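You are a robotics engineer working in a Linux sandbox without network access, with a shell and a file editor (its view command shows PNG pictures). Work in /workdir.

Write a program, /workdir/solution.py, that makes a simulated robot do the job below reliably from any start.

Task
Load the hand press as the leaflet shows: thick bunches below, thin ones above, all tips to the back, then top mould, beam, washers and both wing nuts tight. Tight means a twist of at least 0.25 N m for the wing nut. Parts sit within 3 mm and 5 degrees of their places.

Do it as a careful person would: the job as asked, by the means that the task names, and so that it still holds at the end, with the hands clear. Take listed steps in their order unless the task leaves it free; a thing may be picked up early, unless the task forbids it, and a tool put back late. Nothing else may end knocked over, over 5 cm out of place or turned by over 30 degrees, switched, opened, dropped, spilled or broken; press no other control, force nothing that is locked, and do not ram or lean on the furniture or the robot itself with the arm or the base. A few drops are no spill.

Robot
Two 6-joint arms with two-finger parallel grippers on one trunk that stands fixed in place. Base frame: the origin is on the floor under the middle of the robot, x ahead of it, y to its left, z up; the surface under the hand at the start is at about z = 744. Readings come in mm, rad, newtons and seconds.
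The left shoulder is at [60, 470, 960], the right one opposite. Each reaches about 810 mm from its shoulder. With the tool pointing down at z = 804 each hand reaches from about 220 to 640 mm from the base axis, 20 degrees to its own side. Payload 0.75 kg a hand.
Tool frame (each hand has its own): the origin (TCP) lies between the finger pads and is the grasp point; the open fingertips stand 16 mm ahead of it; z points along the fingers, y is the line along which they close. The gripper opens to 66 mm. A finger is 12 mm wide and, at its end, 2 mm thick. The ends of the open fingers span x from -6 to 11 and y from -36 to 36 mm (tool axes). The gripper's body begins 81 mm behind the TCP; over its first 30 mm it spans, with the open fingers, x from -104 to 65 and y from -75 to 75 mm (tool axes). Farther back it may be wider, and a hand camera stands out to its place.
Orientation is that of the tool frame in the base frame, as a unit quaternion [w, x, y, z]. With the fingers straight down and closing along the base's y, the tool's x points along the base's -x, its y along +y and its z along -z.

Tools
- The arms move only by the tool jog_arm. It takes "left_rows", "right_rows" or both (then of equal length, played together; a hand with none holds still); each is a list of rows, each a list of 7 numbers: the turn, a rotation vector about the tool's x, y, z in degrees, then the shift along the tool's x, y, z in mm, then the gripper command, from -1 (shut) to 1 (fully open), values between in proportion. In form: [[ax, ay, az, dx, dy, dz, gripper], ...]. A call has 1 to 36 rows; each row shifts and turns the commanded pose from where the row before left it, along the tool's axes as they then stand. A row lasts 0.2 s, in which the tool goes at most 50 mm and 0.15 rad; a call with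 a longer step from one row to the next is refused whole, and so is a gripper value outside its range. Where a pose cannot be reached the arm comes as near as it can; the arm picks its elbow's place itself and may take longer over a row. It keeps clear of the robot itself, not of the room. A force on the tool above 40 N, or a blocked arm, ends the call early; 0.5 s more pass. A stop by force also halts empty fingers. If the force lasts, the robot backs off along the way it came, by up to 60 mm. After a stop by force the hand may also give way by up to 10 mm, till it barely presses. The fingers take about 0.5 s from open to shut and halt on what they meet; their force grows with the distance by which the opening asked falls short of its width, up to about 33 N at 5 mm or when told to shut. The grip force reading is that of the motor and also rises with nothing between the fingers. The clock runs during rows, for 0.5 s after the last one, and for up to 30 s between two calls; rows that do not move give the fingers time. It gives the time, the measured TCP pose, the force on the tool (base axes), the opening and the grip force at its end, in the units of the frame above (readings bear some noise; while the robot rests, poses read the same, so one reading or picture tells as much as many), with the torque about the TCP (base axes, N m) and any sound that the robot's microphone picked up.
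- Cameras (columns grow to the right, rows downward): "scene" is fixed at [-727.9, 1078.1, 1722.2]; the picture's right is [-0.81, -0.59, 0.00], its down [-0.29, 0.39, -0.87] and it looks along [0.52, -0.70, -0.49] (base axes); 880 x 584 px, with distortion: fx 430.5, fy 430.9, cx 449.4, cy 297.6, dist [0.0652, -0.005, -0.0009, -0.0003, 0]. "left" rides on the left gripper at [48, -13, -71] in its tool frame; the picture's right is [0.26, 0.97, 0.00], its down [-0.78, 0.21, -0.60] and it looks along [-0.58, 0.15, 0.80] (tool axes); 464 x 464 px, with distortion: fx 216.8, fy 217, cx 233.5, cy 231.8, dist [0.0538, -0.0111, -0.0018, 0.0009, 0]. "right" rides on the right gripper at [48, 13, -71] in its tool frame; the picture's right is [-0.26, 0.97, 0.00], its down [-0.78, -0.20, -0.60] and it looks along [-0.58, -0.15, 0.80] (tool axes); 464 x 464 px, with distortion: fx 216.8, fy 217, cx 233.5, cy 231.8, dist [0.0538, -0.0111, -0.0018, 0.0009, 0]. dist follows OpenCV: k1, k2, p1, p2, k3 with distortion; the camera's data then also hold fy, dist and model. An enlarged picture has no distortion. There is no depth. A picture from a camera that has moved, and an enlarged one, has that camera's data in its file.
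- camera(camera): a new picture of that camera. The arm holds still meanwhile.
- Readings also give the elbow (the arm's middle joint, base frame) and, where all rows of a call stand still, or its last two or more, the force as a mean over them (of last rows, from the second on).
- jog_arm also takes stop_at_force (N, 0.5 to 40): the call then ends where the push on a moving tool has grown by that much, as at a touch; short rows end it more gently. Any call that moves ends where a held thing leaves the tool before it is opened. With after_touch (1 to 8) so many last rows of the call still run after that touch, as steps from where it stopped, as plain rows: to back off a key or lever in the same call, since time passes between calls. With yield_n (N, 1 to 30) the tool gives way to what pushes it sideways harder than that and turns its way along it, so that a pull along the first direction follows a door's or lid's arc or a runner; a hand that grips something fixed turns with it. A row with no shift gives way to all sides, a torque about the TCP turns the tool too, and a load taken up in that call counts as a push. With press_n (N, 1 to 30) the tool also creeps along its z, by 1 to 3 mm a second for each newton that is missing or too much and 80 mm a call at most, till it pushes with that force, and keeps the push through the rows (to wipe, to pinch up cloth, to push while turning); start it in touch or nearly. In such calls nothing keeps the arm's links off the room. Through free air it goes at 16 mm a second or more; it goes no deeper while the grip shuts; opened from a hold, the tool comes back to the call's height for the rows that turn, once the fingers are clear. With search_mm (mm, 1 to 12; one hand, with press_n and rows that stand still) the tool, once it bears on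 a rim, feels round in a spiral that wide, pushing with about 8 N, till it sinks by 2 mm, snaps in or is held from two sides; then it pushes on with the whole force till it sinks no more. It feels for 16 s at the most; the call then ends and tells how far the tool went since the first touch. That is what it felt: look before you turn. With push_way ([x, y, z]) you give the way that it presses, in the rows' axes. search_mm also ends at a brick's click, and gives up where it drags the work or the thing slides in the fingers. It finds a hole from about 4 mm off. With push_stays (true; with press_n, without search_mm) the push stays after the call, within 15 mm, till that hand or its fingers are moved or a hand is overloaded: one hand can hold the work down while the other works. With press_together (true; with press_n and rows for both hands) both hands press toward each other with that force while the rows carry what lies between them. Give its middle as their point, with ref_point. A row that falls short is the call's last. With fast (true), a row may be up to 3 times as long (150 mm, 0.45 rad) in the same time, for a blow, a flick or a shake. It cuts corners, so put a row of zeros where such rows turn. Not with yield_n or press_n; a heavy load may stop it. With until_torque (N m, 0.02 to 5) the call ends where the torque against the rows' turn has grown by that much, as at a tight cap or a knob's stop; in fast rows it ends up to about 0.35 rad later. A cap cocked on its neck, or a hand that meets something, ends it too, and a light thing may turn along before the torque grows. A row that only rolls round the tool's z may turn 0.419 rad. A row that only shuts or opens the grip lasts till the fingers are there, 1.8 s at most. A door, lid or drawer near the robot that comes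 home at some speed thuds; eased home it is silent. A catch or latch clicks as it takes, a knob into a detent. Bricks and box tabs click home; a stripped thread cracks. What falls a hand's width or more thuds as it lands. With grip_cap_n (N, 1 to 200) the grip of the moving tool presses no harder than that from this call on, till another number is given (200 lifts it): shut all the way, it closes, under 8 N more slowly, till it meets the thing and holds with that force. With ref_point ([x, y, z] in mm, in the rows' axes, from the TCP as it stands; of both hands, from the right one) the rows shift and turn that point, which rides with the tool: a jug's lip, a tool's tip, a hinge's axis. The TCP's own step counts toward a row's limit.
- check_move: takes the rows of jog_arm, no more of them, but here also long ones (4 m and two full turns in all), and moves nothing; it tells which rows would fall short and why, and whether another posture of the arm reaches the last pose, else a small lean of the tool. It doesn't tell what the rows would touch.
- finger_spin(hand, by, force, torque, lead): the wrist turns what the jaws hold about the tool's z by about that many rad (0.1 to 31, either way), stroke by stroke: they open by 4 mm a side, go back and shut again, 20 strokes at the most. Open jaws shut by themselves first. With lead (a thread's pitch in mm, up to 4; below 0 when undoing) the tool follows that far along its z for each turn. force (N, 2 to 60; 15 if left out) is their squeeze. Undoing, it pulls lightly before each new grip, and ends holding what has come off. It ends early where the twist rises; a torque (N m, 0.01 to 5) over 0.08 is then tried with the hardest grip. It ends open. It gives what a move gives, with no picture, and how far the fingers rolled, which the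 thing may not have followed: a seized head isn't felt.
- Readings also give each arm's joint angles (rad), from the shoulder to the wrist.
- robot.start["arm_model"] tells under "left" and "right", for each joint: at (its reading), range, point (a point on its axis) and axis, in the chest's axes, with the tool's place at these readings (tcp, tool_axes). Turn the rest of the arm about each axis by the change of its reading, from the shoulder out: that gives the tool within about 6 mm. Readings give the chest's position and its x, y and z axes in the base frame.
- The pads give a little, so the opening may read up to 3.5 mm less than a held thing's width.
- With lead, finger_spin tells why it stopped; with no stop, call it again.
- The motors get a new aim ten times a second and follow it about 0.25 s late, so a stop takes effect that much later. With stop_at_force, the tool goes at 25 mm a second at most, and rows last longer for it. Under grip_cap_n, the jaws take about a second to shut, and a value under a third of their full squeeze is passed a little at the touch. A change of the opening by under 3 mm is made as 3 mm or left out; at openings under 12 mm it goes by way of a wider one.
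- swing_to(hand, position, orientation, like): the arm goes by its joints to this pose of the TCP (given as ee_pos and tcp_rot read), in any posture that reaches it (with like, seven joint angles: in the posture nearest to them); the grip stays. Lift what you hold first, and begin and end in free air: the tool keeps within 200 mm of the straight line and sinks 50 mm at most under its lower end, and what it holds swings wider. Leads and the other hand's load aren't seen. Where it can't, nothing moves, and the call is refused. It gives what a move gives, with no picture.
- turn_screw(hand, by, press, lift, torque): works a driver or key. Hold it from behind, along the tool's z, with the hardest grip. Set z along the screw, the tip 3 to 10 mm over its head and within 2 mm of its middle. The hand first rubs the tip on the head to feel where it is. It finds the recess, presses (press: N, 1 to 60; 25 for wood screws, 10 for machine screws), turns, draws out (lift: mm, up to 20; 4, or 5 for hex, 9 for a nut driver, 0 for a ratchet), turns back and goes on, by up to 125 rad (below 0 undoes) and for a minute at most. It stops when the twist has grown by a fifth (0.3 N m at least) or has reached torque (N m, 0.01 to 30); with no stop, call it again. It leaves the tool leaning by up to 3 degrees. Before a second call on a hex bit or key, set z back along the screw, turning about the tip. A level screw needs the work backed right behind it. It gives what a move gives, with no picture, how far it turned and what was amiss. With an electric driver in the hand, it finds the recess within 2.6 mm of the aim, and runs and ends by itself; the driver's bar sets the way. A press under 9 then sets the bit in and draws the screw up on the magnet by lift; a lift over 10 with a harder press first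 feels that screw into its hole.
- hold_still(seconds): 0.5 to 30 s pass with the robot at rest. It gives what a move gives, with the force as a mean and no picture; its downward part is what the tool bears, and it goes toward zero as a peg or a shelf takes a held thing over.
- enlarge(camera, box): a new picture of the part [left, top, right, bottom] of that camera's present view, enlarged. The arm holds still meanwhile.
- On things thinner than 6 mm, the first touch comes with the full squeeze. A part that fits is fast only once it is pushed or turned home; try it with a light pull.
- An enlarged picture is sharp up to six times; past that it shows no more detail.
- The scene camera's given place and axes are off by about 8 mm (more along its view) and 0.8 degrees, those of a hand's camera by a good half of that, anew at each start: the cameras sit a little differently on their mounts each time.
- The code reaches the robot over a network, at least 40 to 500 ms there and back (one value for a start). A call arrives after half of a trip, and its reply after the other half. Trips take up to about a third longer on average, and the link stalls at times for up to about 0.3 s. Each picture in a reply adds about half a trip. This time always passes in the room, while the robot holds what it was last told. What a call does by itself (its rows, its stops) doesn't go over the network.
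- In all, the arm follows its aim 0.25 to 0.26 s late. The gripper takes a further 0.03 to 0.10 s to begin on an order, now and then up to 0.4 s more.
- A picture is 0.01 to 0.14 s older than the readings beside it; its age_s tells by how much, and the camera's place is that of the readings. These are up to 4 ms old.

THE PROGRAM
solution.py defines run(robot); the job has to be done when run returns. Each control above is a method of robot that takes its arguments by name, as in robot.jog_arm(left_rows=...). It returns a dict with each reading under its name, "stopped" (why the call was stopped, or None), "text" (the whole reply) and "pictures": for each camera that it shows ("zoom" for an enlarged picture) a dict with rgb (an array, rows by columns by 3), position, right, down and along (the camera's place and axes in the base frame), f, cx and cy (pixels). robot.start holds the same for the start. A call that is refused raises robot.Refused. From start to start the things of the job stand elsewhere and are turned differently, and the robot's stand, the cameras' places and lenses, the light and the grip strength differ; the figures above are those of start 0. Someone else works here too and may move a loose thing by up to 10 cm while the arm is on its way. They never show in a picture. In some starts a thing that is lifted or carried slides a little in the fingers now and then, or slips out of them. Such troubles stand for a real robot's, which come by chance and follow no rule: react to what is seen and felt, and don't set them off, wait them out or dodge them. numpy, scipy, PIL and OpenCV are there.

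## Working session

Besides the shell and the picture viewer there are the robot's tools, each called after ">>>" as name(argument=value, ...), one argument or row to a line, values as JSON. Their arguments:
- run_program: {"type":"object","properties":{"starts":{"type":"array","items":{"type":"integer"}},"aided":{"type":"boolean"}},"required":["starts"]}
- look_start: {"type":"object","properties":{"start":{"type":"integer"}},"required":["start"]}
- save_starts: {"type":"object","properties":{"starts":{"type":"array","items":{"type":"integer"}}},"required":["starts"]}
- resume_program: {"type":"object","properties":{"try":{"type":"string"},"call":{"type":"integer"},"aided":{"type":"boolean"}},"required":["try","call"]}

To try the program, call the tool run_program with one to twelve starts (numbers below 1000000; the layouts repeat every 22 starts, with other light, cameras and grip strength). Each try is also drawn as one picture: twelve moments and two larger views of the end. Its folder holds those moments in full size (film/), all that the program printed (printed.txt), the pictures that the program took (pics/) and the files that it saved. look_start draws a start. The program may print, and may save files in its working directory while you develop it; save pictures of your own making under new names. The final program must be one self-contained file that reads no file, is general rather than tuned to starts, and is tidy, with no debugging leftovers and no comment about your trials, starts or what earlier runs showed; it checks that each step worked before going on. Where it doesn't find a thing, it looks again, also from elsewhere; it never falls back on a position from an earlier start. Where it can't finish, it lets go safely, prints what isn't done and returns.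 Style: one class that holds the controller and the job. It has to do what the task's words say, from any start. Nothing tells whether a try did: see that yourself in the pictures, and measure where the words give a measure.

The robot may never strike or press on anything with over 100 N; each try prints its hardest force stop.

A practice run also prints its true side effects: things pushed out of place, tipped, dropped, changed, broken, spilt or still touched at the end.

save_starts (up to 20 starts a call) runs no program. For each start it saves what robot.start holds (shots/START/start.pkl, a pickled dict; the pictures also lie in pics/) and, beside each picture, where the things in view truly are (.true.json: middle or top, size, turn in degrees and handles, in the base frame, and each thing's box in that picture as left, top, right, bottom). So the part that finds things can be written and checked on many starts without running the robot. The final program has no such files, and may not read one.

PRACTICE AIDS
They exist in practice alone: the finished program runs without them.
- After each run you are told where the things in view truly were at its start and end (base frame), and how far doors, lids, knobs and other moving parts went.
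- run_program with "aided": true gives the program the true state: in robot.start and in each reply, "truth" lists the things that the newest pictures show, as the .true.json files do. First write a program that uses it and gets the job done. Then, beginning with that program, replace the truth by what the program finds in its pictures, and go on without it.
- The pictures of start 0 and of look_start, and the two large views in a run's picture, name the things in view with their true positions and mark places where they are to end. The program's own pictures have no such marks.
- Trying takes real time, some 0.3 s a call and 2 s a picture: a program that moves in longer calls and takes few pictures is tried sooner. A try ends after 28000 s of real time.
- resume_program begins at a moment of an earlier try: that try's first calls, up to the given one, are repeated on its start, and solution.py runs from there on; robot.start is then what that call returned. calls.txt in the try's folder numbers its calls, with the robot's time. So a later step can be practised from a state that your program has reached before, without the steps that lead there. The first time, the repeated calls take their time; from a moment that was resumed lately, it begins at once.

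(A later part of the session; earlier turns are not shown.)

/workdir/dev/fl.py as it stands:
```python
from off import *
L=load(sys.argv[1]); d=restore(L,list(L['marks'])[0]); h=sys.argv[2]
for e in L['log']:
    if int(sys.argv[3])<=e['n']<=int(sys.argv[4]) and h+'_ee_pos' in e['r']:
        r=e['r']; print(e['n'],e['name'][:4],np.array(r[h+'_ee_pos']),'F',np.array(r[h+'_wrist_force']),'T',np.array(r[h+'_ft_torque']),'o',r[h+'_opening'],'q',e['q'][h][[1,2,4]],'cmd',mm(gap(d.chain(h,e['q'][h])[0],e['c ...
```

```bash
cd /workdir/dev && cat parts/45* parts/50* parts/60*
```

```text
    # ------------------------------------------------------------------ finding things

    def top_view(self, views, places):
        """The colours of a grid of places in the views that are nearest to them."""
        tones, weights = 1e-6 * tone(MAT), 1e-6
        for view in views:
            pixels = self.project(view, places)
            weight = (sample(view.free, pixels, cv2.INTER_NEAREST)
                      * (300 / norm(places - view.pose[:3, 3])) ** 10)[..., None]
            tones, weights = tones + weight * tone(sample(view.rgb, pixels)), weights + weight
        return np.float32(np.exp(tones / weights) - 8)

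    @staticmethod
    def match_patches(shape, places, colours, foot):
        """The pose at which a flat thing's coloured patches best match a top view."""
        step = places[0, 1, 0] - places[0, 0, 0]
        reach = int((np.hypot(*shape.patches[0][1:3]) + 20) / step)
        window = step * grid((-reach,) * 2, (reach + 1,) * 2, 1, 0)[..., :2]
        grey = colours.mean(2, keepdims=True)
        padded = cv2.copyMakeBorder(colours - 0.6 * grey, *[reach] * 4, cv2.BORDER_REPLICATE)
        padded += np.random.default_rng(0).normal(0, 4, padded.shape).astype(np.float32)
        found, upright = [], shape is SHAPES["leaflet"]
        for yaw in np.radians(np.arange(-120, -56, 4) if upright else np.arange(-180, 0, 4)):
            local = window @ rot_z(yaw)[:2, :2]
            model, mask = np.full((*window.shape[:2], 3), MAT, np.float32), np.zeros(window.shape[:2], bool)
            for x, half_x, half_y, colour in shape.patches:
                outside = (np.abs(local - (x, 0)) - (half_x, half_y)).max(2)
                model += np.clip(0.5 - outside / step, 0, 1)[..., None] * (colour - model)
                mask |= outside < 16
            if upright:
                mask &= local[..., 1] < 0
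            model -= 0.6 * model.mean(2, keepdims=True)
            scores = cv2.matchTemplate(padded, model, cv2.TM_CCOEFF_NORMED, mask=mask.astype(np.uint8))
            _, score, _, (column, row) = cv2.minMaxLoc(scores)
            found.append((score, frame([*places[row, column, :2], foot], rot_z(yaw))))
        return max(found, key=lambda f: f[0])[1]

    def ground(self, places, things, margin=0):
        """The height of the table, or of the highest of these things, at each place."""
        heights = np.full(places.shape[:-1], self.table)
        for thing in things:
            flat = inverse(level(thing.pose, 0))
            local = apply(flat, places)[..., :2]
            for body in placed(thing.shape.solids, flat @ thing.pose):
                low, high = body.corners.min(0), body.corners.max(0)
                under = np.all((local > low[:2] - margin) & (local < high[:2] + margin), -1)
                heights[under] = np.maximum(heights[under], high[2])
        return heights

    def of_kind(self, *kinds):
        return [thing for thing in self.things if thing.kind in kinds]

    def on_bench(self, places, margin=0):
        """Which places lie over the bench to which the press is bolted."""
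        return np.all(np.abs(apply(inverse(self.press.pose), places)[..., :2]) + margin < BENCH, -1)

    def bench_grid(self, step, middle=np.zeros(3), span=np.inf):
        """A grid just over the bench, or over its part round a place."""
        corners = apply(self.press.pose, box(0, *BENCH, 1).corners)
        return grid(np.maximum(corners.min(0) - 30, middle - span), np.minimum(corners.max(0) + 30, middle + span),
                    step, self.table + 10)

    def find_flat(self, thing, views, places):
        """Finds a large flat thing in a top view from which the known ones are painted out."""
        others = [other for other in self.of_kind(*FLAT) if other is not thing]
        colours = self.top_view(views, places)
        colours[self.ground(places, others, 4) > self.table] = MAT
        pose = self.match_patches(thing.shape, places, colours, self.table)
        return self.best_fit(thing, [pose], views, leeway(ROUGH), 20)

    @staticmethod
    def spots(shape, places, colours, open_, count):
        """The level poses at which a top view best shows a blot of a small thing's size and tint."""
        step, (radius, half) = places[0, 1, 0] - places[0, 0, 0], shape.spot
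        reach, tint = int((half + 10) / step), tone(colours) @ np.float32(shape.tint)
        window = step * grid((-reach,) * 2, (reach + 1,) * 2, 1, 0)[..., :2]
        yaws, scores = np.radians(np.arange(0, 180, 5 if half > radius else 180)), []
        for yaw in yaws:
            local = window @ rot_z(yaw)[:2, :2]
            outside = norm(np.maximum(np.abs(local) - (0, half - radius), 0)) - radius
            quarters = [np.all(local * signs >= 0, 2) for signs in product((1, -1), repeat=2)]
            parts = [(quarter & (outside < -1), quarter & (outside > 1) & (outside < 8)) for quarter in quarters]
            contrasts = [cv2.filter2D(tint, -1, inner / inner.sum() - ring / ring.sum()) for inner, ring in parts]
            scores.append((np.mean(contrasts, 0) + np.min(contrasts, 0)) / 2)
        best, turn, found = np.max(scores, 0) * open_, yaws[np.argmax(scores, 0)], []
        while len(found) < count and best.max() > 0.15:
            cell = np.unravel_index(best.argmax(), best.shape)
            pose = frame(places[cell], rot_z(turn[cell]))
            found.append((best[cell], pose))
            best[np.all(np.abs(apply(inverse(pose), places)[..., :2]) < (1.7 * radius, half + 10), 2)] = 0
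        return found

    def nearest_views(self, views, place, count=5):
        """The views that show a place largest."""
        showing = [view for view in views
                   if sample(view.free, self.project(view, [[place]]), cv2.INTER_NEAREST).any()]
        return sorted(showing, key=lambda view: norm(view.pose[:3, 3] - place) / view.focal[0])[:count]

    def likeness(self, thing, pose, views):
        """How well, from 0 to 1, the colour that views show at a pose suits a thing."""
        points = apply(pose, 0.8 * thing.shape.skin + 0.2 * thing.shape.middle)
        pixels = [self.project(view, [points]) for view in views]
        colours = [sample(view.rgb, at)[sample(view.free, at) > 0] for view, at in zip(views, pixels)]
        return alike(tone(np.vstack([*colours, MAT])).mean(0), thing.shape)

    def find_small(self, thing, views, places, count):
        """Fits of a small thing to its likeliest spots that no other thing takes up, the best first."""
        shape, fits, others = thing.shape, [], [other for other in self.things if other is not thing]
        below = [other for other in others if other.kind in shape.lies_on]
        beside = [other for other in others if other not in below]
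        places = np.dstack([places[..., :2], self.ground(places, below, -6) + 9])
        colours = self.top_view(views, places)
        open_ = (self.on_bench(places) * (self.ground(places, beside, shape.spot[0] - 4) == self.table)
                 * cv2.dilate(alike(tone(colours), shape), np.ones((9, 9))))
        thing.screens = self.obstacles([thing, *self.of_kind("rack", "board")])
        for score, spot in self.spots(shape, places, colours, open_, count + 12):
            near, heights = self.nearest_views(views, spot[:3, 3]), self.ground(apply(spot, shape.skin), below)
            if not near or sum(fit.worth > min(0.24, 0.25 * score) for fit in fits) >= count:
                continue
            spot = level(spot, np.minimum(heights, np.median(heights) + 12).mean())
            fit = self.best_fit(thing, spot @ shape.rests, near, leeway(shape.loose, spot))
            fit.worth = (score * fit.share * self.likeness(thing, fit.pose, near)
                         * fit.met / len(shape.edges) / len(near))
            fits = self.distinct(thing, sorted([*fits, fit], key=lambda fit: -fit.worth))
        return fits

    def distinct(self, thing, fits):
        """The fits that are neither another known thing nor the same as an earlier fit."""
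        taken, kept = [other.middle for other in self.of_kind(*SMALL) if other is not thing], []
        for fit in fits:
            if all(distance(thing.shape.solids[0], apply(inverse(fit.pose), place))[0] > 3 for place in taken):
                taken.append(apply(fit.pose, thing.shape.middle))
                kept.append(fit)
        return kept

    # ------------------------------------------------------------------ keeping clear

    def obstacles(self, skip=()):
        return [body for thing in self.things if thing not in skip
                for body in placed(thing.shape.solids, thing.pose)]

    def surroundings(self, hand):
        """All that an arm has to keep clear of."""
        return self.obstacles([self.arms[hand].held]) + self.arm_solids(OTHER[hand])

    @staticmethod
    def clearance(points, obstacles, enough=40.0):
        """How near the points come to the obstacles."""
        gaps = ([body.bounds for body in obstacles] - np.r_[points.max(0), -points.min(0)]).max(1)
        for k in np.argsort(gaps):
            if gaps[k] > max(enough, 0):
                break
            enough = min(enough, distance(obstacles[k], points).min())
        return enough

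    @staticmethod
    def hand_solids(tool, opening):
        return [*placed([FINGER], tool @ frame(Y * opening / 2)),
                *placed([FINGER], tool @ frame(-Y * opening / 2, np.diag([1, -1, 1]))), *placed(PALM, tool)]

    @staticmethod
    def fingers(opening):
        finger = FINGER_SKIN + Y * opening / 2
        return np.vstack([finger, finger * [1, -1, 1]])

    def arm_solids(self, hand):
        _, points, axes = self.chain(hand, self.arms[hand].q)
        along = unit(points[3] - points[2])
        forearm = frame(points[2], np.column_stack([np.cross(axes[2], along), axes[2], along]))
        return self.hand_solids(self.tool(hand), self.opening(hand)) + placed([FOREARM_SOLID], forearm)

    def arm_room(self, hand, q, opening, obstacles):
        """The free room round an arm. Its bulky parts need more of it than its fingers."""
        tool = self.tool_at(hand, q)
        read, joints, _ = self.chain(hand, q)
        fingers, palm = apply(tool, self.fingers(opening)), apply(tool, PALM_SKIN)
        return min(self.clearance(fingers, obstacles), 3 * (fingers[:, 2].min() - self.table),
                   self.clearance(palm, obstacles) - 4, palm[:, 2].min() - self.table - 4,
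                   distance(PLATFORM, apply(read, np.vstack([PALM_SKIN, self.fingers(opening)]))).min(),
                   self.clearance(np.linspace(*joints[2:4], 7), obstacles, 90) - 50,
                   norm(palm[:, :2] - joints[0, :2]).min() - 85)

    def travel_room(self, hand, q, obstacles):
        """The free room round an arm and what it holds."""
        arm = self.arms[hand]
        least = self.arm_room(hand, q, max(arm.grip, self.opening(hand)), obstacles)
        if arm.held:
            load = apply(self.tool_at(hand, q) @ arm.hold, arm.held.shape.skin)
            least = min(least, self.clearance(load, [*obstacles, PLATFORM]), load[:, 2].min() - self.table)
        return least

    def raised(self, hand, q, rise):
        """Joint angles with the tool that much higher, drawn in where the reach needs it."""
        tool = self.tool_at(hand, q)
        inward = unit((self.arms[hand].shoulder - tool[:3, 3]) * [1, 1, 0])
        for draw in (0, 0.25, 0.5, 1):
            higher = self.solve(hand, moved(tool, rise * (Z + draw * inward)), q[4])
            if higher is not None and np.abs(higher - q).max() < 1.2:
                return higher
        return q

    def exits(self, hand, q):
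        """Postures by way of which an arm may leave this one: raised, backed off or drawn in."""
        tool = self.tool_at(hand, q)
        ways = unit(np.array([self.arms[hand].shoulder - tool[:3, 3], -tool[:3, 2], -X]) * [1, 1, 0])
        shifts = [up * Z + back for up in (15, 55, 110, 180) for back in (0 * Z, *(55 * ways), *(130 * ways))]
        exits = self.solve_all(hand, np.array([moved(tool, shift) for shift in shifts]), q[4])
        return exits[np.abs(exits - q).max(1) < 1.6]

    def route(self, hand, goal):
        """A short path through free air to these joint angles, slower where it is tight."""
        start, obstacles = self.arms[hand].q, self.surroundings(hand)
        ends = [(self.chain(hand, q)[0], self.travel_room(hand, q, obstacles)) for q in (start, goal)]
        folded = [np.r_[q[0], -0.3, bend, q[3:]] for q in np.linspace(start, goal, 3) for bend in (1.2, 1.8)]
        stops = np.vstack([start, goal, self.exits(hand, start), self.exits(hand, goal), folded])

        def spare(q, care):
            tool = self.chain(hand, q)[0]
            return self.travel_room(hand, q, obstacles) - min(25 * care, *(
                min(room - 2, 0.7 * room) + 0.15 * care * norm(gap(end, tool) * np.repeat([1, 50], 3)) for end, room in ends))

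        for care in (1, 0.3):
            lengths = 0.1 + norm((stops - stops[:, None]) * (1, 1, 0.7, 0.4, 0.4, 0.3))
            lengths[:, [spare(q, care) < 0 for q in stops]] = np.inf
            while (before := dijkstra(lengths, indices=0, return_predecessors=True)[1])[1] >= 0:
                path, k = [], 1
                while k and all(spare(q, care) >= 0 for q in np.linspace(
                        stops[before[k]], stops[k], 2 * self.row_count(hand, stops[before[k]], stops[k]) + 1)):
                    path, k = self.joint_line(hand, stops[before[k]], stops[k]) + path, before[k]
                if not k:
                    return [q for a, b in zip([start, *path], path) for q in np.linspace(
                        a, b, 3 if self.travel_room(hand, (a + b) / 2, obstacles) < 20 else 2)[1:]]
                lengths[before[k], k] = np.inf
        raise Trouble("no free way for the arm")

    def travel(self, hand, goal):
        self.persist(hand, lambda: self.route(hand, goal), rest=1)

    def park(self, hand):
        """Takes an arm out of the other one's way."""
        if np.abs(self.arms[hand].q - PARKED)[:5].max() > 0.1:
            self.travel(hand, np.r_[PARKED[:5], np.clip(self.arms[hand].q[5], -1.5, 1.5)])

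    def face(self, hand, target, range_, side=Z, near=None):
        """Turns a hand's camera on a place, as nearly from the given side as it can."""
        arm, obstacles = self.arms[hand], self.surroundings(hand)
        fars = np.array([1, 1.25, 1.6, 2.1])
        poses = np.vstack([frame(target) @ LOOKS @ frame((0.24 * far - 48, 0, 71 - far)) for far in range_ * fars])
        q = self.solve_all(hand, poses, 1)
        cost = (5 * norm(unit((poses @ self.mount(hand))[:, :3, 3] - target) - unit(side))
                + 3 * np.repeat(fars, len(LOOKS)) + 0.3 * self.strain(hand, q)
                + 0.3 * np.abs(q - (arm.q if near is None else near)).sum(1))
        arm.grip = OPEN
        for k in np.argsort(cost)[:np.isfinite(cost).sum()]:
            if self.travel_room(hand, q[k], obstacles) > 30:
                return self.travel(hand, q[k])
        raise Trouble("no place to look from")

    # ------------------------------------------------------------------ the survey

    def look_round(self):
        """Pictures of the whole table from both hands."""
        views = []
        for hand in HANDS if self.things else ():
            self.park(hand)
            self.arms[hand].grip = OPEN
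        for x, y, z, bearing, lean, roll in SURVEY:
            goals = {hand: self.solve(hand, frame((x, y * side, z), pointing(
                *np.radians([bearing * side, lean, roll * side])))) for hand, side in SIDE.items()}
            count = max(self.row_count(hand, self.arms[hand].q, goals[hand]) for hand in HANDS)
            self.follow({hand: self.joint_line(hand, self.arms[hand].q, goals[hand], count)
                         for hand in HANDS}, rest=2)
            views += [self.look(hand) for hand in HANDS]
        return views

    def take_stock(self, views):
        seen = self.sightings(views)
        self.calibrate(views, seen, np.repeat([20, 8, 3, 1, 0.6], 5))
        for view in views:
            view.free = self.past_fingers(view)
        for kind in LAYERS:
            thing = Thing(kind, None)
            pose = self.find_flat(thing, views, grid(*REACH, 5, self.table + 22)).pose
            if not self.things:
                self.table = pose[2, 3]
            thing.pose = level(pose, self.table)
            self.things.append(thing)
        self.calibrate(views, seen, [0.6] * 6, self.things)
        self.middle, self.press, self.top, self.beam = self.things
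        self.press.done = True
        for kind in ("leaflet", "board", "rack", "rack"):
            places = self.bench_grid(6)
            if kind == "leaflet":
                places = grid((0, -400), (500, 400), 6, 6) + self.press.pose[:3, 3]
            thing = Thing(kind, None)
            thing.pose = level(self.find_flat(thing, views, places).pose, self.table)
            self.things.append(thing)
        self.middle.pose = self.right_way_round(self.middle, self.middle.pose, views)
        for kind, count in SMALL.items():
            fits = self.find_small(Thing(kind, None), views, self.bench_grid(2.5), count)
            self.things += [Thing(kind, fit.pose) for fit in fits[:count]]

    def right_way_round(self, thing, pose, views):
        """A mould's pose, told from its half turn by the grooves' tips or by the word on its front."""
        def lettering(pose):
            shades = tone(self.top_view(views, apply(pose, grid((24, -65), (62, -40), 1, 18))))
            return shades[13:].mean() - shades[:9].mean()

        def tips(pose):
            return self.fit(thing, pose, self.nearest_views(views, pose[:3, 3]), leeway(ROUGH) / 5, (1, 1)).share

        return max(pose @ turns(Z, (0, 180)), key=lettering if thing.kind == "top mould" else tips)
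```

```bash
cd /workdir/dev && cat parts/7* parts/8* parts/9*; cat t8.py t11.py t7.py off.py p1.py
```

```text
    # ------------------------------------------------------------------ planning grasps

    def strain(self, hand, q):
        """How awkward postures are: near a joint's limit, stretched out, or with a straight wrist."""
        low, high = self.arms[hand].limits.T
        margins = np.c_[q - low, high - q, q[:, 2] - 0.38, np.abs(q[:, 4]) - 0.15]
        return np.nan_to_num(np.sum(20 * np.exp(-margins / 0.06), 1) + 4 * np.maximum(1.1 - q[:, 2], 0) ** 2, nan=np.inf)

    def on_rods(self, shape, pose):
        """Whether a thing at this pose has a rod in or under its hole."""
        return any(norm(np.abs(apply(inverse(self.press.pose) @ pose, hole)[:2]) - (ROD_X[1], 0)) < 5 for hole in shape.holes)

    def station(self, shape, pose, drop=0, cost=0.0):
        """A pose of a thing, with the cost of coming down on it by each hand, hold, twin and wrist bend."""
        rise = max(HOVER, self.on_rods(shape, pose) * (self.table + ROD_TOP + 15 - pose[2, 3]))
        tools = pose @ shape.twins @ np.array([hold.pose for hold in shape.holds])[:, None]
        upright = (tools[..., 2, 2] < -0.3) & (np.abs(tools[..., 2, 1]) < 0.55)
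        costs, tools = np.full((2, *upright.shape, 2), np.inf), tools[upright]
        for (h, hand), (f, flex) in product(enumerate(HANDS), enumerate((1, -1))) if len(tools) else ():
            q, over = (self.solve_all(hand, frame(up * Z) @ tools, flex) for up in (0, rise))
            costs[h, ..., f][upright] = np.where(np.abs(over - q).max(1) < 1.2, 20 * tools[:, 2, 1] ** 2
                                                 + np.maximum(self.strain(hand, q), self.strain(hand, over)), np.inf)
        costs += cost + CRAMP + np.array([hold.cost for hold in shape.holds])[:, None, None]
        return Record(pose=pose, rise=rise, drop=drop, costs=costs.reshape(2 * len(shape.holds), -1), ways={})

    def check_way(self, shape, station, grip, option, obstacles):
        """Adds to the cost of one way down to a station what its lack of room comes to."""
        hand, hold = HANDS[grip // len(shape.holds)], shape.holds[grip % len(shape.holds)]
        pose, flex = station.pose @ shape.twins[option // 2], (1, -1)[option % 2]
        over, extra = self.solve(hand, moved(pose @ hold.pose, station.rise * Z), flex), np.inf
        for drop in range(0, station.drop + 1, 2):
            q = self.solve(hand, moved(pose @ hold.pose, (drop + hold.sink) * Z), flex)
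            room = -np.inf if q is None else self.arm_room(hand, q, hold.wide, obstacles)
            if room > 0.5 or room < drop - station.drop - 2:
                break
        if room > -BITE:
            room = min(room, *(self.arm_room(hand, k, hold.wide, obstacles) for k in ((q + over) / 2, over)))
        if room > -BITE:
            extra = 6 / (room + BITE) + 0.3 * drop - CRAMP
        station.costs[grip, option] += extra
        station.ways[grip, option] = Record(hand=hand, hold=hold, pose=pose, over=over, drop=drop, rise=station.rise)

    def cheapest(self, thing, stations, limit):
        """The first pick and put of the cheapest chain of moves from the first station to the last."""
        obstacles, last = self.obstacles([thing]), len(stations) - 1
        least = np.array([station.costs.min(1) for station in stations])
        while True:
            spent, legs = np.r_[0, np.full(last, np.inf)], [[] for _ in stations]
            for _ in range(3):
                holding = spent[:, None] + least
                arriving = holding.min(0) + least + REGRASP
                grips, origins = arriving.argmin(1), holding.argmin(0)
                legs = [legs[origins[grip]] + [(origins[grip], grip), (k, grip)]
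                        if arriving[k, grip] < spent[k] else legs[k] for k, grip in enumerate(grips)]
                spent = np.minimum(spent, arriving.min(1))
            if spent[last] > limit:
                return None
            steps = [(k, grip, stations[k].costs[grip].argmin()) for k, grip in legs[last]]
            if all((grip, option) in stations[k].ways for k, grip, option in steps):
                pick, put = (stations[k].ways[grip, option] for k, grip, option in steps[:2])
                return Record(pick=pick, put=put, direct=len(steps) == 2, cost=spent[last])
            for k, grip, option in steps:
                if (grip, option) not in stations[k].ways:
                    self.check_way(thing.shape, stations[k], grip, option, obstacles)
                    least[k, grip] = stations[k].costs[grip].min()

    def resting_places(self, thing):
        """Stations at which a thing can be laid down to be taken anew."""
        shape, obstacles = thing.shape, self.obstacles([thing])
        if thing.kind in BUNCHES and not self.middle.done:
            others = self.obstacles([thing, self.middle])
            poses = [self.middle.pose @ frame((x, 0, 31)) @ turn for x in GROOVE_X for turn in turns(Z, (0, 180))]
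            return [self.station(shape, pose) for pose in poses if self.clearance(apply(pose, shape.skin), others) > 5]
        outline, stations = shape.skin[::1 + len(shape.skin) // 300], []
        places = grid(*REACH, 30, self.table - shape.skin[:, 2].min()).reshape(-1, 3)
        places = np.vstack([[*thing.pose[:2, 3], places[0, 2]], places[self.on_bench(places, 45)]])
        yaws = np.radians(np.arange(0, 1 if thing.kind == "washer" else 360, 30))
        for hub in (thing.pose[:3, 3], np.array([380, 0, self.table]), np.array([430, 330, self.table])):
            near = places[np.argsort(norm(places - hub))[:40]]
            for yaw in yaws:
                poses = (frame(place, rot_z(yaw) @ self.press.pose[:3, :3]) for place in near)
                free = (pose for pose in poses if self.clearance(apply(pose, outline), obstacles) > 14
                        and self.on_bench(apply(pose, outline), 10).all())
                stations += [self.station(shape, pose) for pose in islice(free, 1)]
        return stations

    def plan(self, thing, goal):
        """The next pick and put that bring a thing towards a goal, by way of resting places if need be."""
        ends = [self.station(thing.shape, thing.pose), self.station(thing.shape, goal, thing.shape.drop)]
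        move = (self.cheapest(thing, ends, 3 * REGRASP)
                or self.cheapest(thing, [ends[0], *self.resting_places(thing), ends[1]], 15 * REGRASP))
        if not move:
            raise Trouble(f"no hand can bring the {thing.kind} to its place")
        return move

    # ------------------------------------------------------------------ handling things

    def refit(self, thing, views, poses=None, spread=None):
        """The fit of a thing at or near the pose that it is taken to have."""
        for view in views:
            self.anchor(view)
        thing.screens = self.obstacles([thing, *self.of_kind("rack", "board")])
        spread = leeway(thing.shape.loose, thing.pose) if spread is None else spread
        return self.best_fit(thing, [thing.pose] if poses is None else poses, views, spread)

    def close_up(self, hand, thing, side=Z, near=None):
        """An enlarged picture of a thing from close by."""
        self.face(hand, thing.middle, 120 + thing.shape.size, side, near)
        return self.zoom(hand, apply(thing.pose, thing.shape.skin), 14)

    def inspect(self, hand, thing, near=None):
        """Measures a thing from close by, after seeking it if it is not where it was. Gives the views."""
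        missed = []
        while len(missed) < 4:
            sides = [Z] if thing.kind != "wing nut" else [(-0.5, 0.5, 1), (-0.2, -0.5, 1)]
            views = [self.close_up(hand, thing, side, near) for side in sides]
            fit = self.refit(thing, views, thing.pose @ turns(Z, (0, 180) if thing.kind in BUNCHES else (0,)))
            self.say('inspect', thing.kind, fit.share, fit.met, gap(thing.pose, fit.pose)[:3])  #DBG
            if self.convincing(thing, fit):
                thing.pose = self.right_way_round(thing, fit.pose, views) if "mould" in thing.kind else fit.pose
                return views
            missed.append(thing.pose[:3, 3])
            self.seek(hand, thing, missed)
        raise Trouble(f"the {thing.kind} is nowhere to be seen")

    @staticmethod
    def convincing(thing, fit, part=0.3):
        return fit.share > 0.62 and fit.met > part * len(thing.shape.edges)

    def seek(self, hand, thing, missed):
        """Looks for a thing, first round where it was and then all over, but not where it has been missed."""
        if len(missed) == 1:
            self.face(hand, thing.middle, 230 + thing.shape.size)
            views, span = [self.look(hand)], 170 + thing.shape.size
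        else:
            views, span = self.look_round(), np.inf
        if thing.kind in FLAT:
            thing.pose = self.find_flat(thing, views, self.bench_grid(5, thing.middle, span) + 12 * Z).pose
            return
        for fit in self.find_small(thing, views, self.bench_grid(2, thing.middle, span), 1):
            if fit.worth > 0.08 and all(norm(fit.pose[:3, 3] - place) > 10 for place in missed[1:]):
                thing.pose = fit.pose
                return

    def pick(self, thing, way, views):
        hand, hold, arm = way.hand, way.hold, self.arms[way.hand]
        arm.way, arm.grip, thing.pose = way, hold.wide, way.pose
        self.travel(hand, way.over)
        view = self.look(hand)
        spread = leeway(thing.shape.loose, thing.pose) / 2
        fit = self.fit(thing, thing.pose, [view], spread)
        self.say('hover', fit.share, fit.met, gap(thing.pose, fit.pose)[:3], np.degrees(np.arcsin(self.tool(hand)[2, :2])))  #DBG
        if not self.convincing(thing, fit, 0.1):
            raise Trouble(f"the {thing.kind} has moved")
        thing.pose = self.fit(thing, fit.pose, [*views, view], spread).pose
        grasp = thing.pose @ hold.pose
        self.settle(hand, moved(grasp, 16 * Z), 1.5, 4)
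        self.settle(hand, moved(grasp, hold.sink * Z), 1.2, 1, 3)
        if hold.sink:
            self.glide(hand, grasp, 3, free=False)
        self.say('at grasp', gap(grasp, self.tool(hand)))  #DBG
        self.set_grip(hand, 0, 1, grip_cap_n=thing.shape.squeeze)
        self.say('shut', self.opening(hand), self.reading[hand + '_grasp_force'])  #DBG
        if abs(self.opening(hand) - hold.width + 1) > 3.5:
            raise Trouble(f"the fingers missed the {thing.kind}")
        arm.held, arm.load = thing, thing.shape.weight
        arm.hold = moved(inverse(hold.pose), (inverse(self.tool(hand)) @ grasp)[:3, 3] * (1, 0, 1))
        self.glide(hand, moved(grasp, way.rise * Z), 8)

    def feel_hold(self, hand, *watchers):
        """Measures where a hand holds its thing, which may have slid in the fingers."""
        arm, thing = self.arms[hand], self.arms[hand].held
        views = [self.zoom(eye, apply(thing.pose, thing.shape.skin), 18) for eye in (hand, *watchers)]
        if not self.still_holds(hand):
            raise Trouble(f"the {thing.kind} has slipped out")
        tool = self.tool(hand)
        fit = self.refit(thing, views, spread=lever(thing.pose[:3, 3] - tool[:3, 3]) @ leeway(SLIDE, tool))
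        self.say('hold', fit.share, fit.met, mm(gap(arm.hold, inverse(tool) @ fit.pose)), mm(np.sqrt(np.diag(fit.doubt))))  #DBG
        thing.pose, arm.hold = fit.pose, inverse(tool) @ fit.pose

    def lower(self, way, height, step=5.0):
        """Takes a held thing to a height on its rods, and tells whether it has got down there."""
        arm = self.arms[way.hand]
        self.glide(way.hand, level(way.pose, self.table + height) @ inverse(arm.hold), step, free=False, rest=1)
        self.say('lower', height, mm(gap(level(way.pose, self.table), arm.held.pose)), self.reading[way.hand + '_wrist_force'])  #DBG
        return arm.held.pose[2, 3] < self.table + height + 4.5

    def thread(self, way):
        """Brings the holes of a held thing over the rods and slides it down them."""
        hand, arm, thing = way.hand, self.arms[way.hand], self.arms[way.hand].held
        top, watchers = level(way.pose, self.table + ROD_TOP), []
        for attempt in range(6):
            self.settle(hand, moved(top, 10 * Z) @ inverse(arm.hold), 1.5, 4)
            if attempt or thing is self.beam:
                if not watchers:
                    self.face(OTHER[hand], top[:3, 3], 170 + thing.shape.size, (-1, -0.4 * SIDE[hand], 0.7))
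                watchers = [OTHER[hand]]
                self.feel_hold(hand, *watchers)
            aside = rot_z(2.1 * attempt) @ X * 1.5 * (attempt > 1)
            self.settle(hand, moved(top, aside + 3 * Z) @ inverse(arm.hold), 0.7, 1.8)
            self.say('over', mm(gap(top, thing.pose)))  #DBG
            if thing.kind == "wing nut":
                return self.start_nut(way)
            if self.lower(way, ROD_TOP - 9, 3):
                break
        else:
            raise Trouble(f"the {thing.kind} does not go onto the rods")
        if way.pose[2, 3] < self.table + ROD_STEP:
            self.lower(way, ROD_STEP + 5)
            for attempt in range(5):
                if self.lower(way, ROD_STEP - 8.5, 3):
                    break
                self.bear(hand, SHAKE * (1 + attempt / 4))
                self.say('shaken', mm(gap(level(way.pose, self.table), thing.pose)))  #DBG
            self.lower(way, way.pose[2, 3] - self.table - 2)

    def put(self, way):
        hand, arm = way.hand, self.arms[way.hand]
        self.travel(hand, way.over)
        self.feel_hold(hand)
        if self.on_rods(arm.held.shape, way.pose):
            self.thread(way)
        else:
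            tool = moved(way.pose @ inverse(arm.hold), (way.drop + 0.5) * Z)
            self.settle(hand, moved(tool, 8 * Z), 1.5, 4)
            self.settle(hand, tool, 0.7, 1, 4)
        self.say('at put', way.drop, mm(gap(way.pose, arm.held.pose)), np.degrees(np.arcsin(self.tool(hand)[2, :2])))  #DBG
        self.last = arm.held.pose  #DBG
        arm.held.pose, arm.held, arm.load = way.pose, None, 0.0
        self.set_grip(hand, way.hold.wide, 1, grip_cap_n=200)
        self.glide(hand, moved(self.tool(hand), (HOVER - way.drop) * Z), 12)

    def let_go(self, hand):
        """Lays back whatever a hand still holds, unless it is on the rods, and lifts the hand clear."""
        arm, thing = self.arms[hand], self.arms[hand].held
        if thing:
            caught = self.on_rods(thing.shape, thing.pose) and thing.pose[2, 3] < self.table + ROD_TOP
            if self.still_holds(hand) and not caught:
                return self.put(arm.way)
            arm.held, arm.load = None, 0.0
        if arm.grip == 0:
            self.set_grip(hand, arm.way.hold.wide, 1, grip_cap_n=200)
            self.persist(hand, lambda: self.joint_line(hand, arm.q, self.raised(hand, arm.q, HOVER)))

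    # ------------------------------------------------------------------ screwing

    def circling(self, hand, tool, nut, angles, flex):
        """The joint angles with which a tool is carried round a nut's rod by these angles, along its thread."""
        centre = nut.pose[:3, 3]
        return self.solve_all(hand, np.array([frame(centre + LEAD * angle * Z, rot_z(angle)) for angle in angles])
                              @ frame(-centre) @ tool, flex)

    def easy_steps(self, hand, q, obstacles):
        """Which steps of a joint path are smooth, well within reach and clear of everything."""
        easy = (self.strain(hand, q) < 4) & (q[:, 2] > 0.8)
        easy[easy] = [self.arm_room(hand, k, OPEN, obstacles) > 2 for k in q[easy]]
        return easy[1:] & easy[:-1] & (np.abs(np.diff(q, axis=0)).max(1) < 0.45)

    def start_nut(self, way):
        """Presses a held nut onto the tip of its rod and turns it till the thread takes it."""
        hand, arm, nut = way.hand, self.arms[way.hand], self.arms[way.hand].held
        for height, sense in ((ROD_TOP + 4, 1), (ROD_TOP - 6, -1)):
            tool = frame([*way.pose[:2, 3], self.table + height], level(nut.pose, 0)[:3, :3]) @ inverse(arm.hold)
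            q = self.circling(hand, tool, nut, sense * np.arange(0, 1.25 - 0.5 * sense, 0.05), arm.q[4])
            count = np.argmin([*self.easy_steps(hand, q, self.obstacles(self.of_kind("wing nut", "washer", "press"))), False])
            self.glide(hand, tool, 3, free=sense > 0)
            self.follow({hand: list(q[:count + 1])}, free=sense > 0)
            self.say('start', count, mm(gap(way.pose, nut.pose)), self.reading[hand + '_wrist_force'])  #DBG
            if sense > 0:
                self.settle(hand, self.tool_at(hand, q[count]), 0.6, 1.8)

    def sweeps(self, nut):
        """The hand that can turn a nut farthest, with its clockwise sweeps for the hub and for the wing tips."""
        obstacles, yaws, best = self.obstacles([nut]), np.arange(360, -1, -5), (0, None, None)
        seat = np.r_[nut.pose[:2, 3], self.table + NUT_SEAT]
        for hand, flex, holds in product(HANDS, (1, -1), NUT_GRIPS):
            sweeps = []
            for hold, slant in zip(holds, (0.3, 0.45)):
                low, high = (self.solve_all(hand, frame(seat + up * Z) @ turns(Z, yaws) @ hold.pose, flex) for up in (0, 12))
                easy = np.tile(self.easy_steps(hand, low + 0 * high, obstacles), 2)
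                run = max(np.split(np.arange(len(easy)), np.flatnonzero(~easy) + 1), key=len)
                sweeps.append(Record(hold=hold, slant=slant, flex=flex, yaws=np.radians(-5 * run)))
            worth = min(len(sweep.yaws) for sweep in sweeps) - 2 * hold.cost
            best = max(best, (worth, hand, sweeps), key=lambda option: option[0])
        if best[0] < 3:
            raise Trouble("no hand can turn the wing nut")
        return best[1:]

    def read_nut(self, hand, nut):
        """Measures how high a nut stands on its rod and how it is turned."""
        view = self.zoom(hand, apply(nut.pose, nut.shape.skin), 14)
        spread = leeway((0.5, 0.5, 1, 0.005, 0.005, 0.15))
        fit = self.refit(nut, [view], spread=spread)
        if fit.share < 0.75:
            fit = self.refit(nut, [view], nut.pose @ turns(Z, range(0, 180, 15)), spread)
        self.say('nut', fit.share, fit.met, mm(gap(nut.pose, fit.pose)), fit.pose[2, 3] - self.table)  #DBG
        if not self.convincing(nut, fit, 0.15):
            raise Trouble("the wing nut is not on its rod")
        nut.pose = frame([*nut.pose[:2, 3], fit.pose[2, 3]], rot_z(heading(fit.pose[:3, 0])))

    @staticmethod
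    def best_stroke(nut, sweeps):
        """The sweep, and the place in it, at which the fingers fit the wings with the longest way to go."""
        def worth(option):
            sweep, k = option
            slant = abs(wrap(sweep.yaws[k] - heading(nut.pose[:3, 0]), np.pi)) / sweep.slant
            return (sweep.yaws[k] - sweep.yaws[-1]) * (1 - 0.2 * slant ** 2) if slant < 1 else -slant

        return max(((sweep, k) for sweep in sweeps for k in range(len(sweep.yaws) - 2)), key=worth)

    def screw_down(self, nut):
        hand, sweeps = self.sweeps(nut)
        arm, around = self.arms[hand], False
        self.say('sweeps', hand, [len(s.yaws) for s in sweeps], sweeps[0].flex, sweeps[0].hold.cost ** 0.5)  #DBG
        self.park(OTHER[hand])
        for _ in range(150):
            sweep, first = self.best_stroke(nut, sweeps)
            tools = np.array([frame(nut.pose[:3, 3], rot_z(yaw)) for yaw in sweep.yaws[first:]]) @ sweep.hold.pose
            arm.grip = OPEN
            if around:
                self.follow({hand: list(self.solve_all(hand, tools[::-1], sweep.flex))}, rest=1)
            else:
                self.travel(hand, self.raised(hand, self.solve(hand, tools[0], sweep.flex), HOVER))
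            around = True
            self.settle(hand, tools[0], 2, 1.5, 3)
            self.read_nut(hand, nut)
            if abs(wrap(sweep.yaws[first] - heading(nut.pose[:3, 0]), np.pi)) > sweep.slant + 0.1:
                self.follow({hand: list(self.solve_all(hand, tools, sweep.flex))})
                continue
            self.set_grip(hand, 0, 1)
            o = self.opening(hand)  #DBG
            angles = sweep.yaws[first + 1:] - sweep.yaws[first]
            self.follow({hand: list(self.circling(hand, tools[0], nut, angles, sweep.flex))}, free=False)
            self.say('stroke', sweep.hold.width, np.degrees(angles[-1]), o, self.opening(hand), mm(gap(tools[-1], self.tool(hand))), self.reading[hand + '_ft_torque'], self.reading[hand + '_wrist_force'])  #DBG
            nut.pose = moved(nut.pose, LEAD * angles[-1] * Z, angles[-1] * Z)
            self.set_grip(hand, OPEN, 1)
            yield

    # ------------------------------------------------------------------ the job

    def advance(self, thing, goal):
        """Makes one move that brings a thing towards a pose. Gives the hand if it has got there."""
        pick = self.plan(thing, goal).pick
        self.park(OTHER[pick.hand])
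        views = self.inspect(pick.hand, thing, pick.over)
        move = self.plan(thing, goal)
        self.say('plan', move.pick.hand, move.cost, move.direct)  #DBG
        self.park(OTHER[move.pick.hand])
        self.pick(thing, move.pick, views)
        self.put(move.put)
        return move.direct and move.put.hand

    def bring(self, thing, goal):
        for _ in range(5):
            try:
                if hand := self.advance(thing, goal):
                    return hand
            except Trouble as trouble:
                self.say('TROUBLE', trouble)  #DBG
                for hand in HANDS:
                    self.let_go(hand)
def body(d):
    if STATE is None:
        V=[d.make_view(h,d.robot.start['pictures'][h]) for h in HANDS]+d.look_round(); d.take_stock(V); d.mark('surveyed')
    for kind,xs,z in STEPS[:-1]:
        if kind in BUNCHES: continue
        for x,th in zip(xs,d.of_kind(kind)):
            d.mark(kind+str(x)); goal=d.press.pose@frame((x,0,z))
            h=d.bring(th,goal)
            if not h: return
            d.park(OTHER[h]); v=d.close_up(h,th,(-1,0,1)); f=d.refit(th,[v]); goal=th.pose; th.pose=f.pose; th.done=True
            d.say('RESULT',f.share,mm(gap(goal,f.pose))); tell(d,kind)
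def run(robot): session(robot,body)
def body(d):
    th=d.of_kind('washer')[1]
    if not th.done: d.bring(th,d.press.pose@frame((131,0,116))); th.done=True; d.mark('stack')
    for n,x in zip(d.of_kind('wing nut'),ROD_X):
        goal=d.press.pose@frame((x,0,128)); h=d.bring(n,goal); d.mark('nut%d'%x)
        if not h: continue
        n.pose=frame(goal[:3,3],level(d.last,0)[:3,:3]); k=0; zs=[]
        for _ in d.screw_down(n):
            zs.append(n.pose[2,3]); k+=n.pose[2,3]<d.table+119
            if k>8 or len(zs)>75: break
        d.glide(h:=d.sweeps(n)[0],moved(d.tool(h),40*Z))
def run(robot): session(robot,body)
def body(d):
    t0=time.time()
    V=[d.make_view(h,d.robot.start['pictures'][h]) for h in HANDS]+d.look_round(); t1=time.time(); d.take_stock(V); d.mark('surveyed'); d.say(t1-t0,time.time()-t1)
    for x,th in zip(GROOVE_X[[0,5,1,4]],d.of_kind('thick bunch')):
        goal=d.press.pose@frame((x,0,36))
        h=d.bring(th,goal,d.press); th.done=True
        v=d.close_up(h,th); f=d.refit(th,[v]); g=d.refit(d.press,[v]); r=inverse(g.pose@frame((x,0,36)))@f.pose
        d.say('RESULT',f.share,g.share,r[:3,3],np.degrees(r[[0,2],1]),time.time()-t0)
def run(robot): session(robot,body)
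"""offline helpers: from off import *"""
import os; os.environ['OPENBLAS_NUM_THREADS']='1'
import build, sys, glob, json, types
open('/tmp/sol_%d.py'%os.getpid(),'w').write(build.source()); exec(compile(build.source(),'/tmp/sol_%d.py'%os.getpid(),'exec'))
import pickle, time
from plot import *
np.set_printoptions(precision=2,suppress=True,linewidth=200)
def load(run):
    L=pickle.load(open(f'/workdir/runs/{run}/log.pkl','rb'))
    L['views']=[Record(**dict({'blockers':[],**v},rgb=cv2.imdecode(v['rgb'],1))) for v in L['views']]; return L
def fresh(start): return PressLoader(Record(start=start))
def restore(L,name):
    d=PressLoader.__new__(PressLoader); d.__dict__.update(pickle.loads(L['marks'][name])); unpack(d); return d
S12=[0,1,2,3,4,5,6,8,11,12,14,17]
S20=list(range(20))
def survey(s): return load(('006' if s in S12 else '017')+f'_start{s}')
def cal(s):
    L=survey(s); d=fresh(L['start']); V,D=pickle.load(open(f'/tmp/cal{s}.pkl','rb')); d.__dict__.update(D); unpack(d)
    for h in HANDS: d.arms[h].limits=fresh(L['start']).arms[h].limits
    return d,[d.prepare(v) for v in V],L

def overlay(d,v,items,scale=1.0):
    im=cv2.resize(v.rgb[...,::-1],None,fx=scale,fy=scale,interpolation=cv2.INTER_CUBIC if scale>1 else cv2.INTER_AREA)
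    for th,pose in items:
        _,U,N=d.shown_edges(v,th,pose)
        for u in U: cv2.circle(im,tuple(np.round(((u+.5)*scale-.5)*8).astype(int)),6,(255,255,0),-1,cv2.LINE_AA,3)
    return im
def mm(g): return (g * np.repeat([1, 1000], 3)).round(1)
PressLoader.say=lambda s,*a:None
def show(T): return np.r_[T[:3,3],np.degrees(heading(T[:3,0])),T[:2,2]*1000]

def pack(D):
    T = D['things']; ix = lambda v: ('#', T.index(v)) if isinstance(v, Thing) else v
    D = {k: ix(v) for k, v in D.items()}; D['things'] = [{k: ix(v) for k, v in vars(t).items() if k not in ('shape', 'screens')} for t in T]
    D['arms'] = {h: Record(**{k: ix(v) for k, v in vars(a).items()}) for h, a in D['arms'].items()}; return D
def unpack(s):
    T = [Thing(t['kind'], t['pose']) for t in s.things]
    for t, u in zip(T, s.things): t.__dict__.update(u)
    s.things = T
    for o in [s, *T, *s.arms.values()]:
        for k, v in list(vars(o).items()):
            if isinstance(v, tuple) and len(v) == 2 and isinstance(v[0], str) and v[0] == '#': setattr(o, k, T[v[1]])
def truth(d,L):
    """true things, shifted into our frame by the big parts"""
    T=L['start']['truth']; names={'middle mould':'middle mould','top mould':'top mould','beam':'press beam'}
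    A=np.array([[t for t in T if t['name']==names[th.kind]][0]['centre'][:2] for th in d.things if th.kind in names]); B=np.array([th.pose[:2,3] for th in d.things if th.kind in names])
    return [dict(t,centre=np.array(t['centre'])+np.r_[(B-A).mean(0),0]) for t in T]
from off import *
from multiprocessing import Pool
cv2.setNumThreads(1)
def one(s):
    d,V,L=cal(s); out='%2d'%s; t0=time.time()
    for kind,xs,z in STEPS:
        out+=' |'
        for x,th in zip(xs,d.of_kind(kind)):
            goal=d.press.pose@frame((x,0,z)); o=''
            for _ in range(4):
                if KIND and kind not in KIND: break
                try: m=d.plan(th,goal)
                except Trouble: o+='XXX'; break
                if not o: o='%d'%m.cost
                o+=m.pick.hand[0]; th.pose=m.put.pose
                if m.direct: break
            th.pose=goal; th.done=True; out+=' '+o if o else ''
    print(out,'%.0fs'%(time.time()-t0),flush=True)
KIND=os.environ.get('K')
with Pool(2) as p: p.map(one,list(map(int,sys.argv[1:])) or S20,1)
```

View /workdir/start0/pics/000_scene.png

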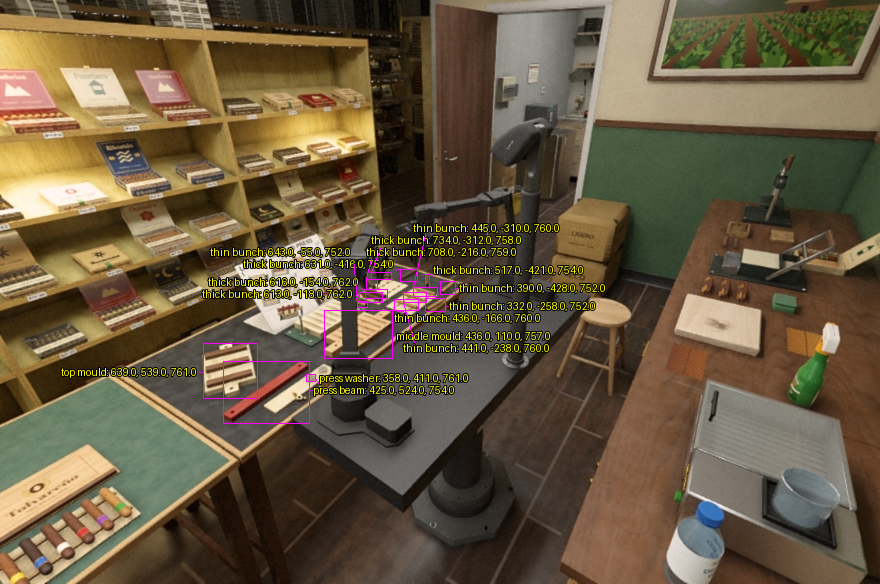

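```bash
cd /workdir/dev && ls ../runs | tail -12; W=170 ./lg 024_start9 | tail -40; cat c20.py t10.py; python3 fl.py 024_start9 left 165 200
```

```text
019_start4
019_start7
020_start1
020_start4
020_start9
021_start4
022_start0
022_start18
022_start3
022_start9
023_start9
024_start9
[156] inspect wing nut 0.91 170 [-0.61 0.52 1.15]
[156] plan left 16.18 True
[158] hover 0.8 74 [0.37 -0.03 -1.74] [-19.82 -6.03]
[162] at grasp [-1.37 -0.67 -0.06 0 0 0]
[163] shut 18.7 33.4
[167] hold 0.85 63 [0.7 -0.2 -2.3 34.2 26.6 -5.3] [0.3 0.5 0.6 9.6 7.4 3.4]
[170] over [0.7 -0.1 3.7 -3.3 -7 1.4]
[172] start 14 [-1.5 0.5 4.7 5.2 0.3 697.5] [9.1, -5.6, -2.2]
[177] start 34 [1.4 -6.7 2.6 -8.2 -19.7 -997.7] [-11.2, 5.8, 7.4]
[177] at put 0 [1.4 -6.7 2.6 -8.2 -19.7 -997.7] [-8.46 3.15]
[179] MARK nut-131
[179] sweeps left [68, 68] 1 0.12
[184] nut 0.35 33 [0 0.3 1.1 6.9 -4.8 -185.3] 129.05
[184] Traceback (most recent call last):
 File "solution.py", line 1718, in session
 try: body(d)
 ~~~~^^^
 File "solution.py", line 1750, in body
 for _ in d.screw_down(n):
 ~~~~~~~~~~~~^^^
 File "solution.py", line 1651, in screw_down
 self.read_nut(hand, nut)
 ~~~~~~~~~~~~~^^^^^^^^^^^
 File "solution.py", line 1623, in read_nut
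 raise Trouble("the wing nut is not on its rod")
<run_path>.Trouble: the wing nut is not on its rod
from off import *
ims=[]
for run,ns,nh in (('023_start9',(154,156,158),164),('024_start9',(154,156,158),167)):
    L=load(run); d=restore(load('023_start9'),'stack'); W={v.n:d.prepare(v) for v in L['views']}; n=d.of_kind('wing nut')[0]
    V=[W[k] for k in ns]; f=d.best_fit(n,[n.pose],V,leeway(n.shape.loose)); print(show(f.pose)-[0,0,d.table,0,0,0],f.share)
    for v in V: g=d.fit(n,f.pose,[v],leeway(n.shape.loose)); print(mm(gap(f.pose,g.pose)),norm(v.pose[:3,3]-f.pose[:3,3]))
    if nh==164: ims+=[overlay(d,v,[(n,f.pose)],1.6)[100:-100,100:-100] for v in V[:2]]
    v=W[nh]; p=[p for k,p in v.things if k=='wing nut'][0]; f=d.best_fit(n,[p],[v],leeway(n.shape.loose)); print('held',mm(gap(p,f.pose))); ims.append(overlay(d,v,[(n,f.pose)],1.8)[146:-146,146:-146])
mosaic(ims,4)
def about(c,a): return frame(c+1.5*a/2/np.pi*Z,rot_z(a))@frame(-c)
def nuts(d): d.look('left'); return [(t['centre'],t['yaw'],t['tilt']) for t in d.truth if 'nut' in t['name'] and t['centre'][2]>800]
def body(d):
    th=d.of_kind('washer')[1]; d.bring(th,d.press.pose@frame((131,0,116))); th.done=True; d.mark('stack')
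    n=d.of_kind('wing nut')[0]; H=pinches([0],2.5,(2,12),19,34)[9]; n.shape.holds=[H]; A=d.arms['left']; h='left'
    top=apply(d.press.pose,(-131,0,130)); views=d.inspect(h,n); m=d.plan(n,frame(top,rot_z(1.0))); d.pick(n,m.pick,views); way=m.put
    d.travel(h,way.over); d.feel_hold(h); d.say(A.q); d.mark('nut over')
    for a0 in (0,-60,-120,-180):
        T=moved(way.pose,0*Z,np.radians(a0)*Z)@inverse(A.hold)
        d.settle(h,moved(T,3*Z),.7,1.5); d.glide(h,moved(T,-8*Z),3,free=False,rest=1); state(d,'down %d'%a0)
        for a in range(10,130,10):
            G=about(top,-np.radians(a))@T; d.glide(h,moved(G,-8*Z),3,free=False); z0=n.pose[2,3]-top[2]
            d.glide(h,moved(G,3*Z),3,free=False,rest=1); z1=n.pose[2,3]-top[2]; d.say('  turn',a,z0,z1)
            if z1-z0<2.5: break
            d.glide(h,moved(G,-8*Z),3,free=False,rest=1)
        d.say(nuts(d))
        for b in (20,50,90):
            d.glide(h,moved(about(top,np.radians(b))@T,5*Z),3,free=False,rest=1); z=n.pose[2,3]-top[2]; d.say('  back',b,z)
            if z>2: break
        d.feel_hold(h)
def run(robot): session(robot,body)
165 jog_ [503.7 229.  906.5] F [-11.8   6.3  -1.3] T [-0.03 -0.26 -0.05] o 18.7 q [0.47 1.43 1.09] cmd [ 2.4 -2.4 10.9]
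166 jog_ [475.3 184.8 918.3] F [-12.5   8.1  -2.5] T [-0.01 -0.3   0.  ] o 18.7 q [0.49 1.35 1.2 ] cmd [-0.3 -3.3  8.2]
168 jog_ [471.3 184.5 890.3] F [14.  -9.9 -2.6] T [ 0.27  0.18 -0.04] o 18.7 q [0.49 1.46 1.06] cmd [ 2.8 -2.8 19.3]
169 jog_ [472.7 184.4 887.1] F [ 0.8 -1.7  4. ] T [ 0.19  0.17 -0.06] o 18.7 q [0.49 1.46 1.04] cmd [ 1.2 -0.4  2.2]
170 jog_ [472.5 184.6 884.9] F [1.6 0.1 4.9] T [ 0.08  0.29 -0.02] o 18.7 q [0.49 1.47 1.03] cmd [ 0.8 -1.5  4.3]
171 jog_ [472.1 184.7 884.7] F [-9.9  7.  -0.4] T [-0.22 -0.16  0.03] o 18.7 q [0.5  1.46 1.05] cmd [ 3.9 -3.1  9.6]
172 jog_ [472.5 185.8 883.5] F [ 9.1 -5.6 -2.2] T [0.03 0.28 0.06] o 18.7 q [0.48 1.5  0.99] cmd [ 4.9 -3.8 19.4]
173 jog_ [472.9 184.6 884.5] F [-7.5  5.2 -1.7] T [-0.07 -0.31 -0.05] o 18.7 q [0.48 1.49 0.99] cmd [ 6.1 -2.4 11.3]
174 jog_ [473.3 184.4 884.6] F [-5.6  2.6  0. ] T [0.06 0.22 0.04] o 18.7 q [0.48 1.49 0.99] cmd [ 6.  -1.7 11.1]
175 jog_ [474.7 184.8 886. ] F [-11.9   7.3  -1.1] T [-0.26 -0.14  0.06] o 18.7 q [0.48 1.49 0.99] cmd [ 4.5 -2.2  9.6]
176 jog_ [477.1 184.  883.4] F [ 2.6 -1.2 14.8] T [ 0.23  0.39 -0.01] o 18.7 q [0.48 1.5  0.97] cmd [-1.2  0.4 -3.4]
177 jog_ [470.  179.8 881.4] F [-11.2   5.8   7.4] T [-0.25 -0.1   0.16] o 2.7 q [0.58 1.33 1.21] cmd [4.7 4.5 1.6]
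178 jog_ [470.  179.5 881.9] F [-2.3  1.2 -1.3] T [-0.18 -0.14  0.05] o 33.8 q [0.58 1.33 1.22] cmd [4.7 5.  1.2]
179 jog_ [470.2 179.9 917.1] F [ 1.5 -1.7 -6.2] T [-0.22 -0.17  0.08] o 33.8 q [0.55 1.26 1.32] cmd [ 3.5 -3.  23.1]
180 jog_ [471.  187.6 934.7] F [15.2 -9.7  0. ] T [ 0.18  0.11 -0.04] o 65.7 q [0.46 1.35 1.23] cmd [ 0.9 -2.4 18.8]
181 jog_ [468.9 191.9 918.5] F [10.6 -6.3 -2. ] T [ 0.05 -0.02 -0.02] o 65.7 q [0.43 1.45 1.12] cmd [ 1.4 -2.2 18.4]
182 jog_ [469.8 191.  885.6] F [ 0.9 -1.3  6.1] T [ 0.19  0.21 -0.03] o 65.7 q [0.48 1.49 1.03] cmd [ 0.6 -0.6  2.6]
183 jog_ [469.1 191.4 883.5] F [ 4.3 -2.8  2.5] T [ 0.24  0.18 -0.05] o 65.7 q [0.48 1.5  1.02] cmd [ 1.9 -1.   8.6]
```

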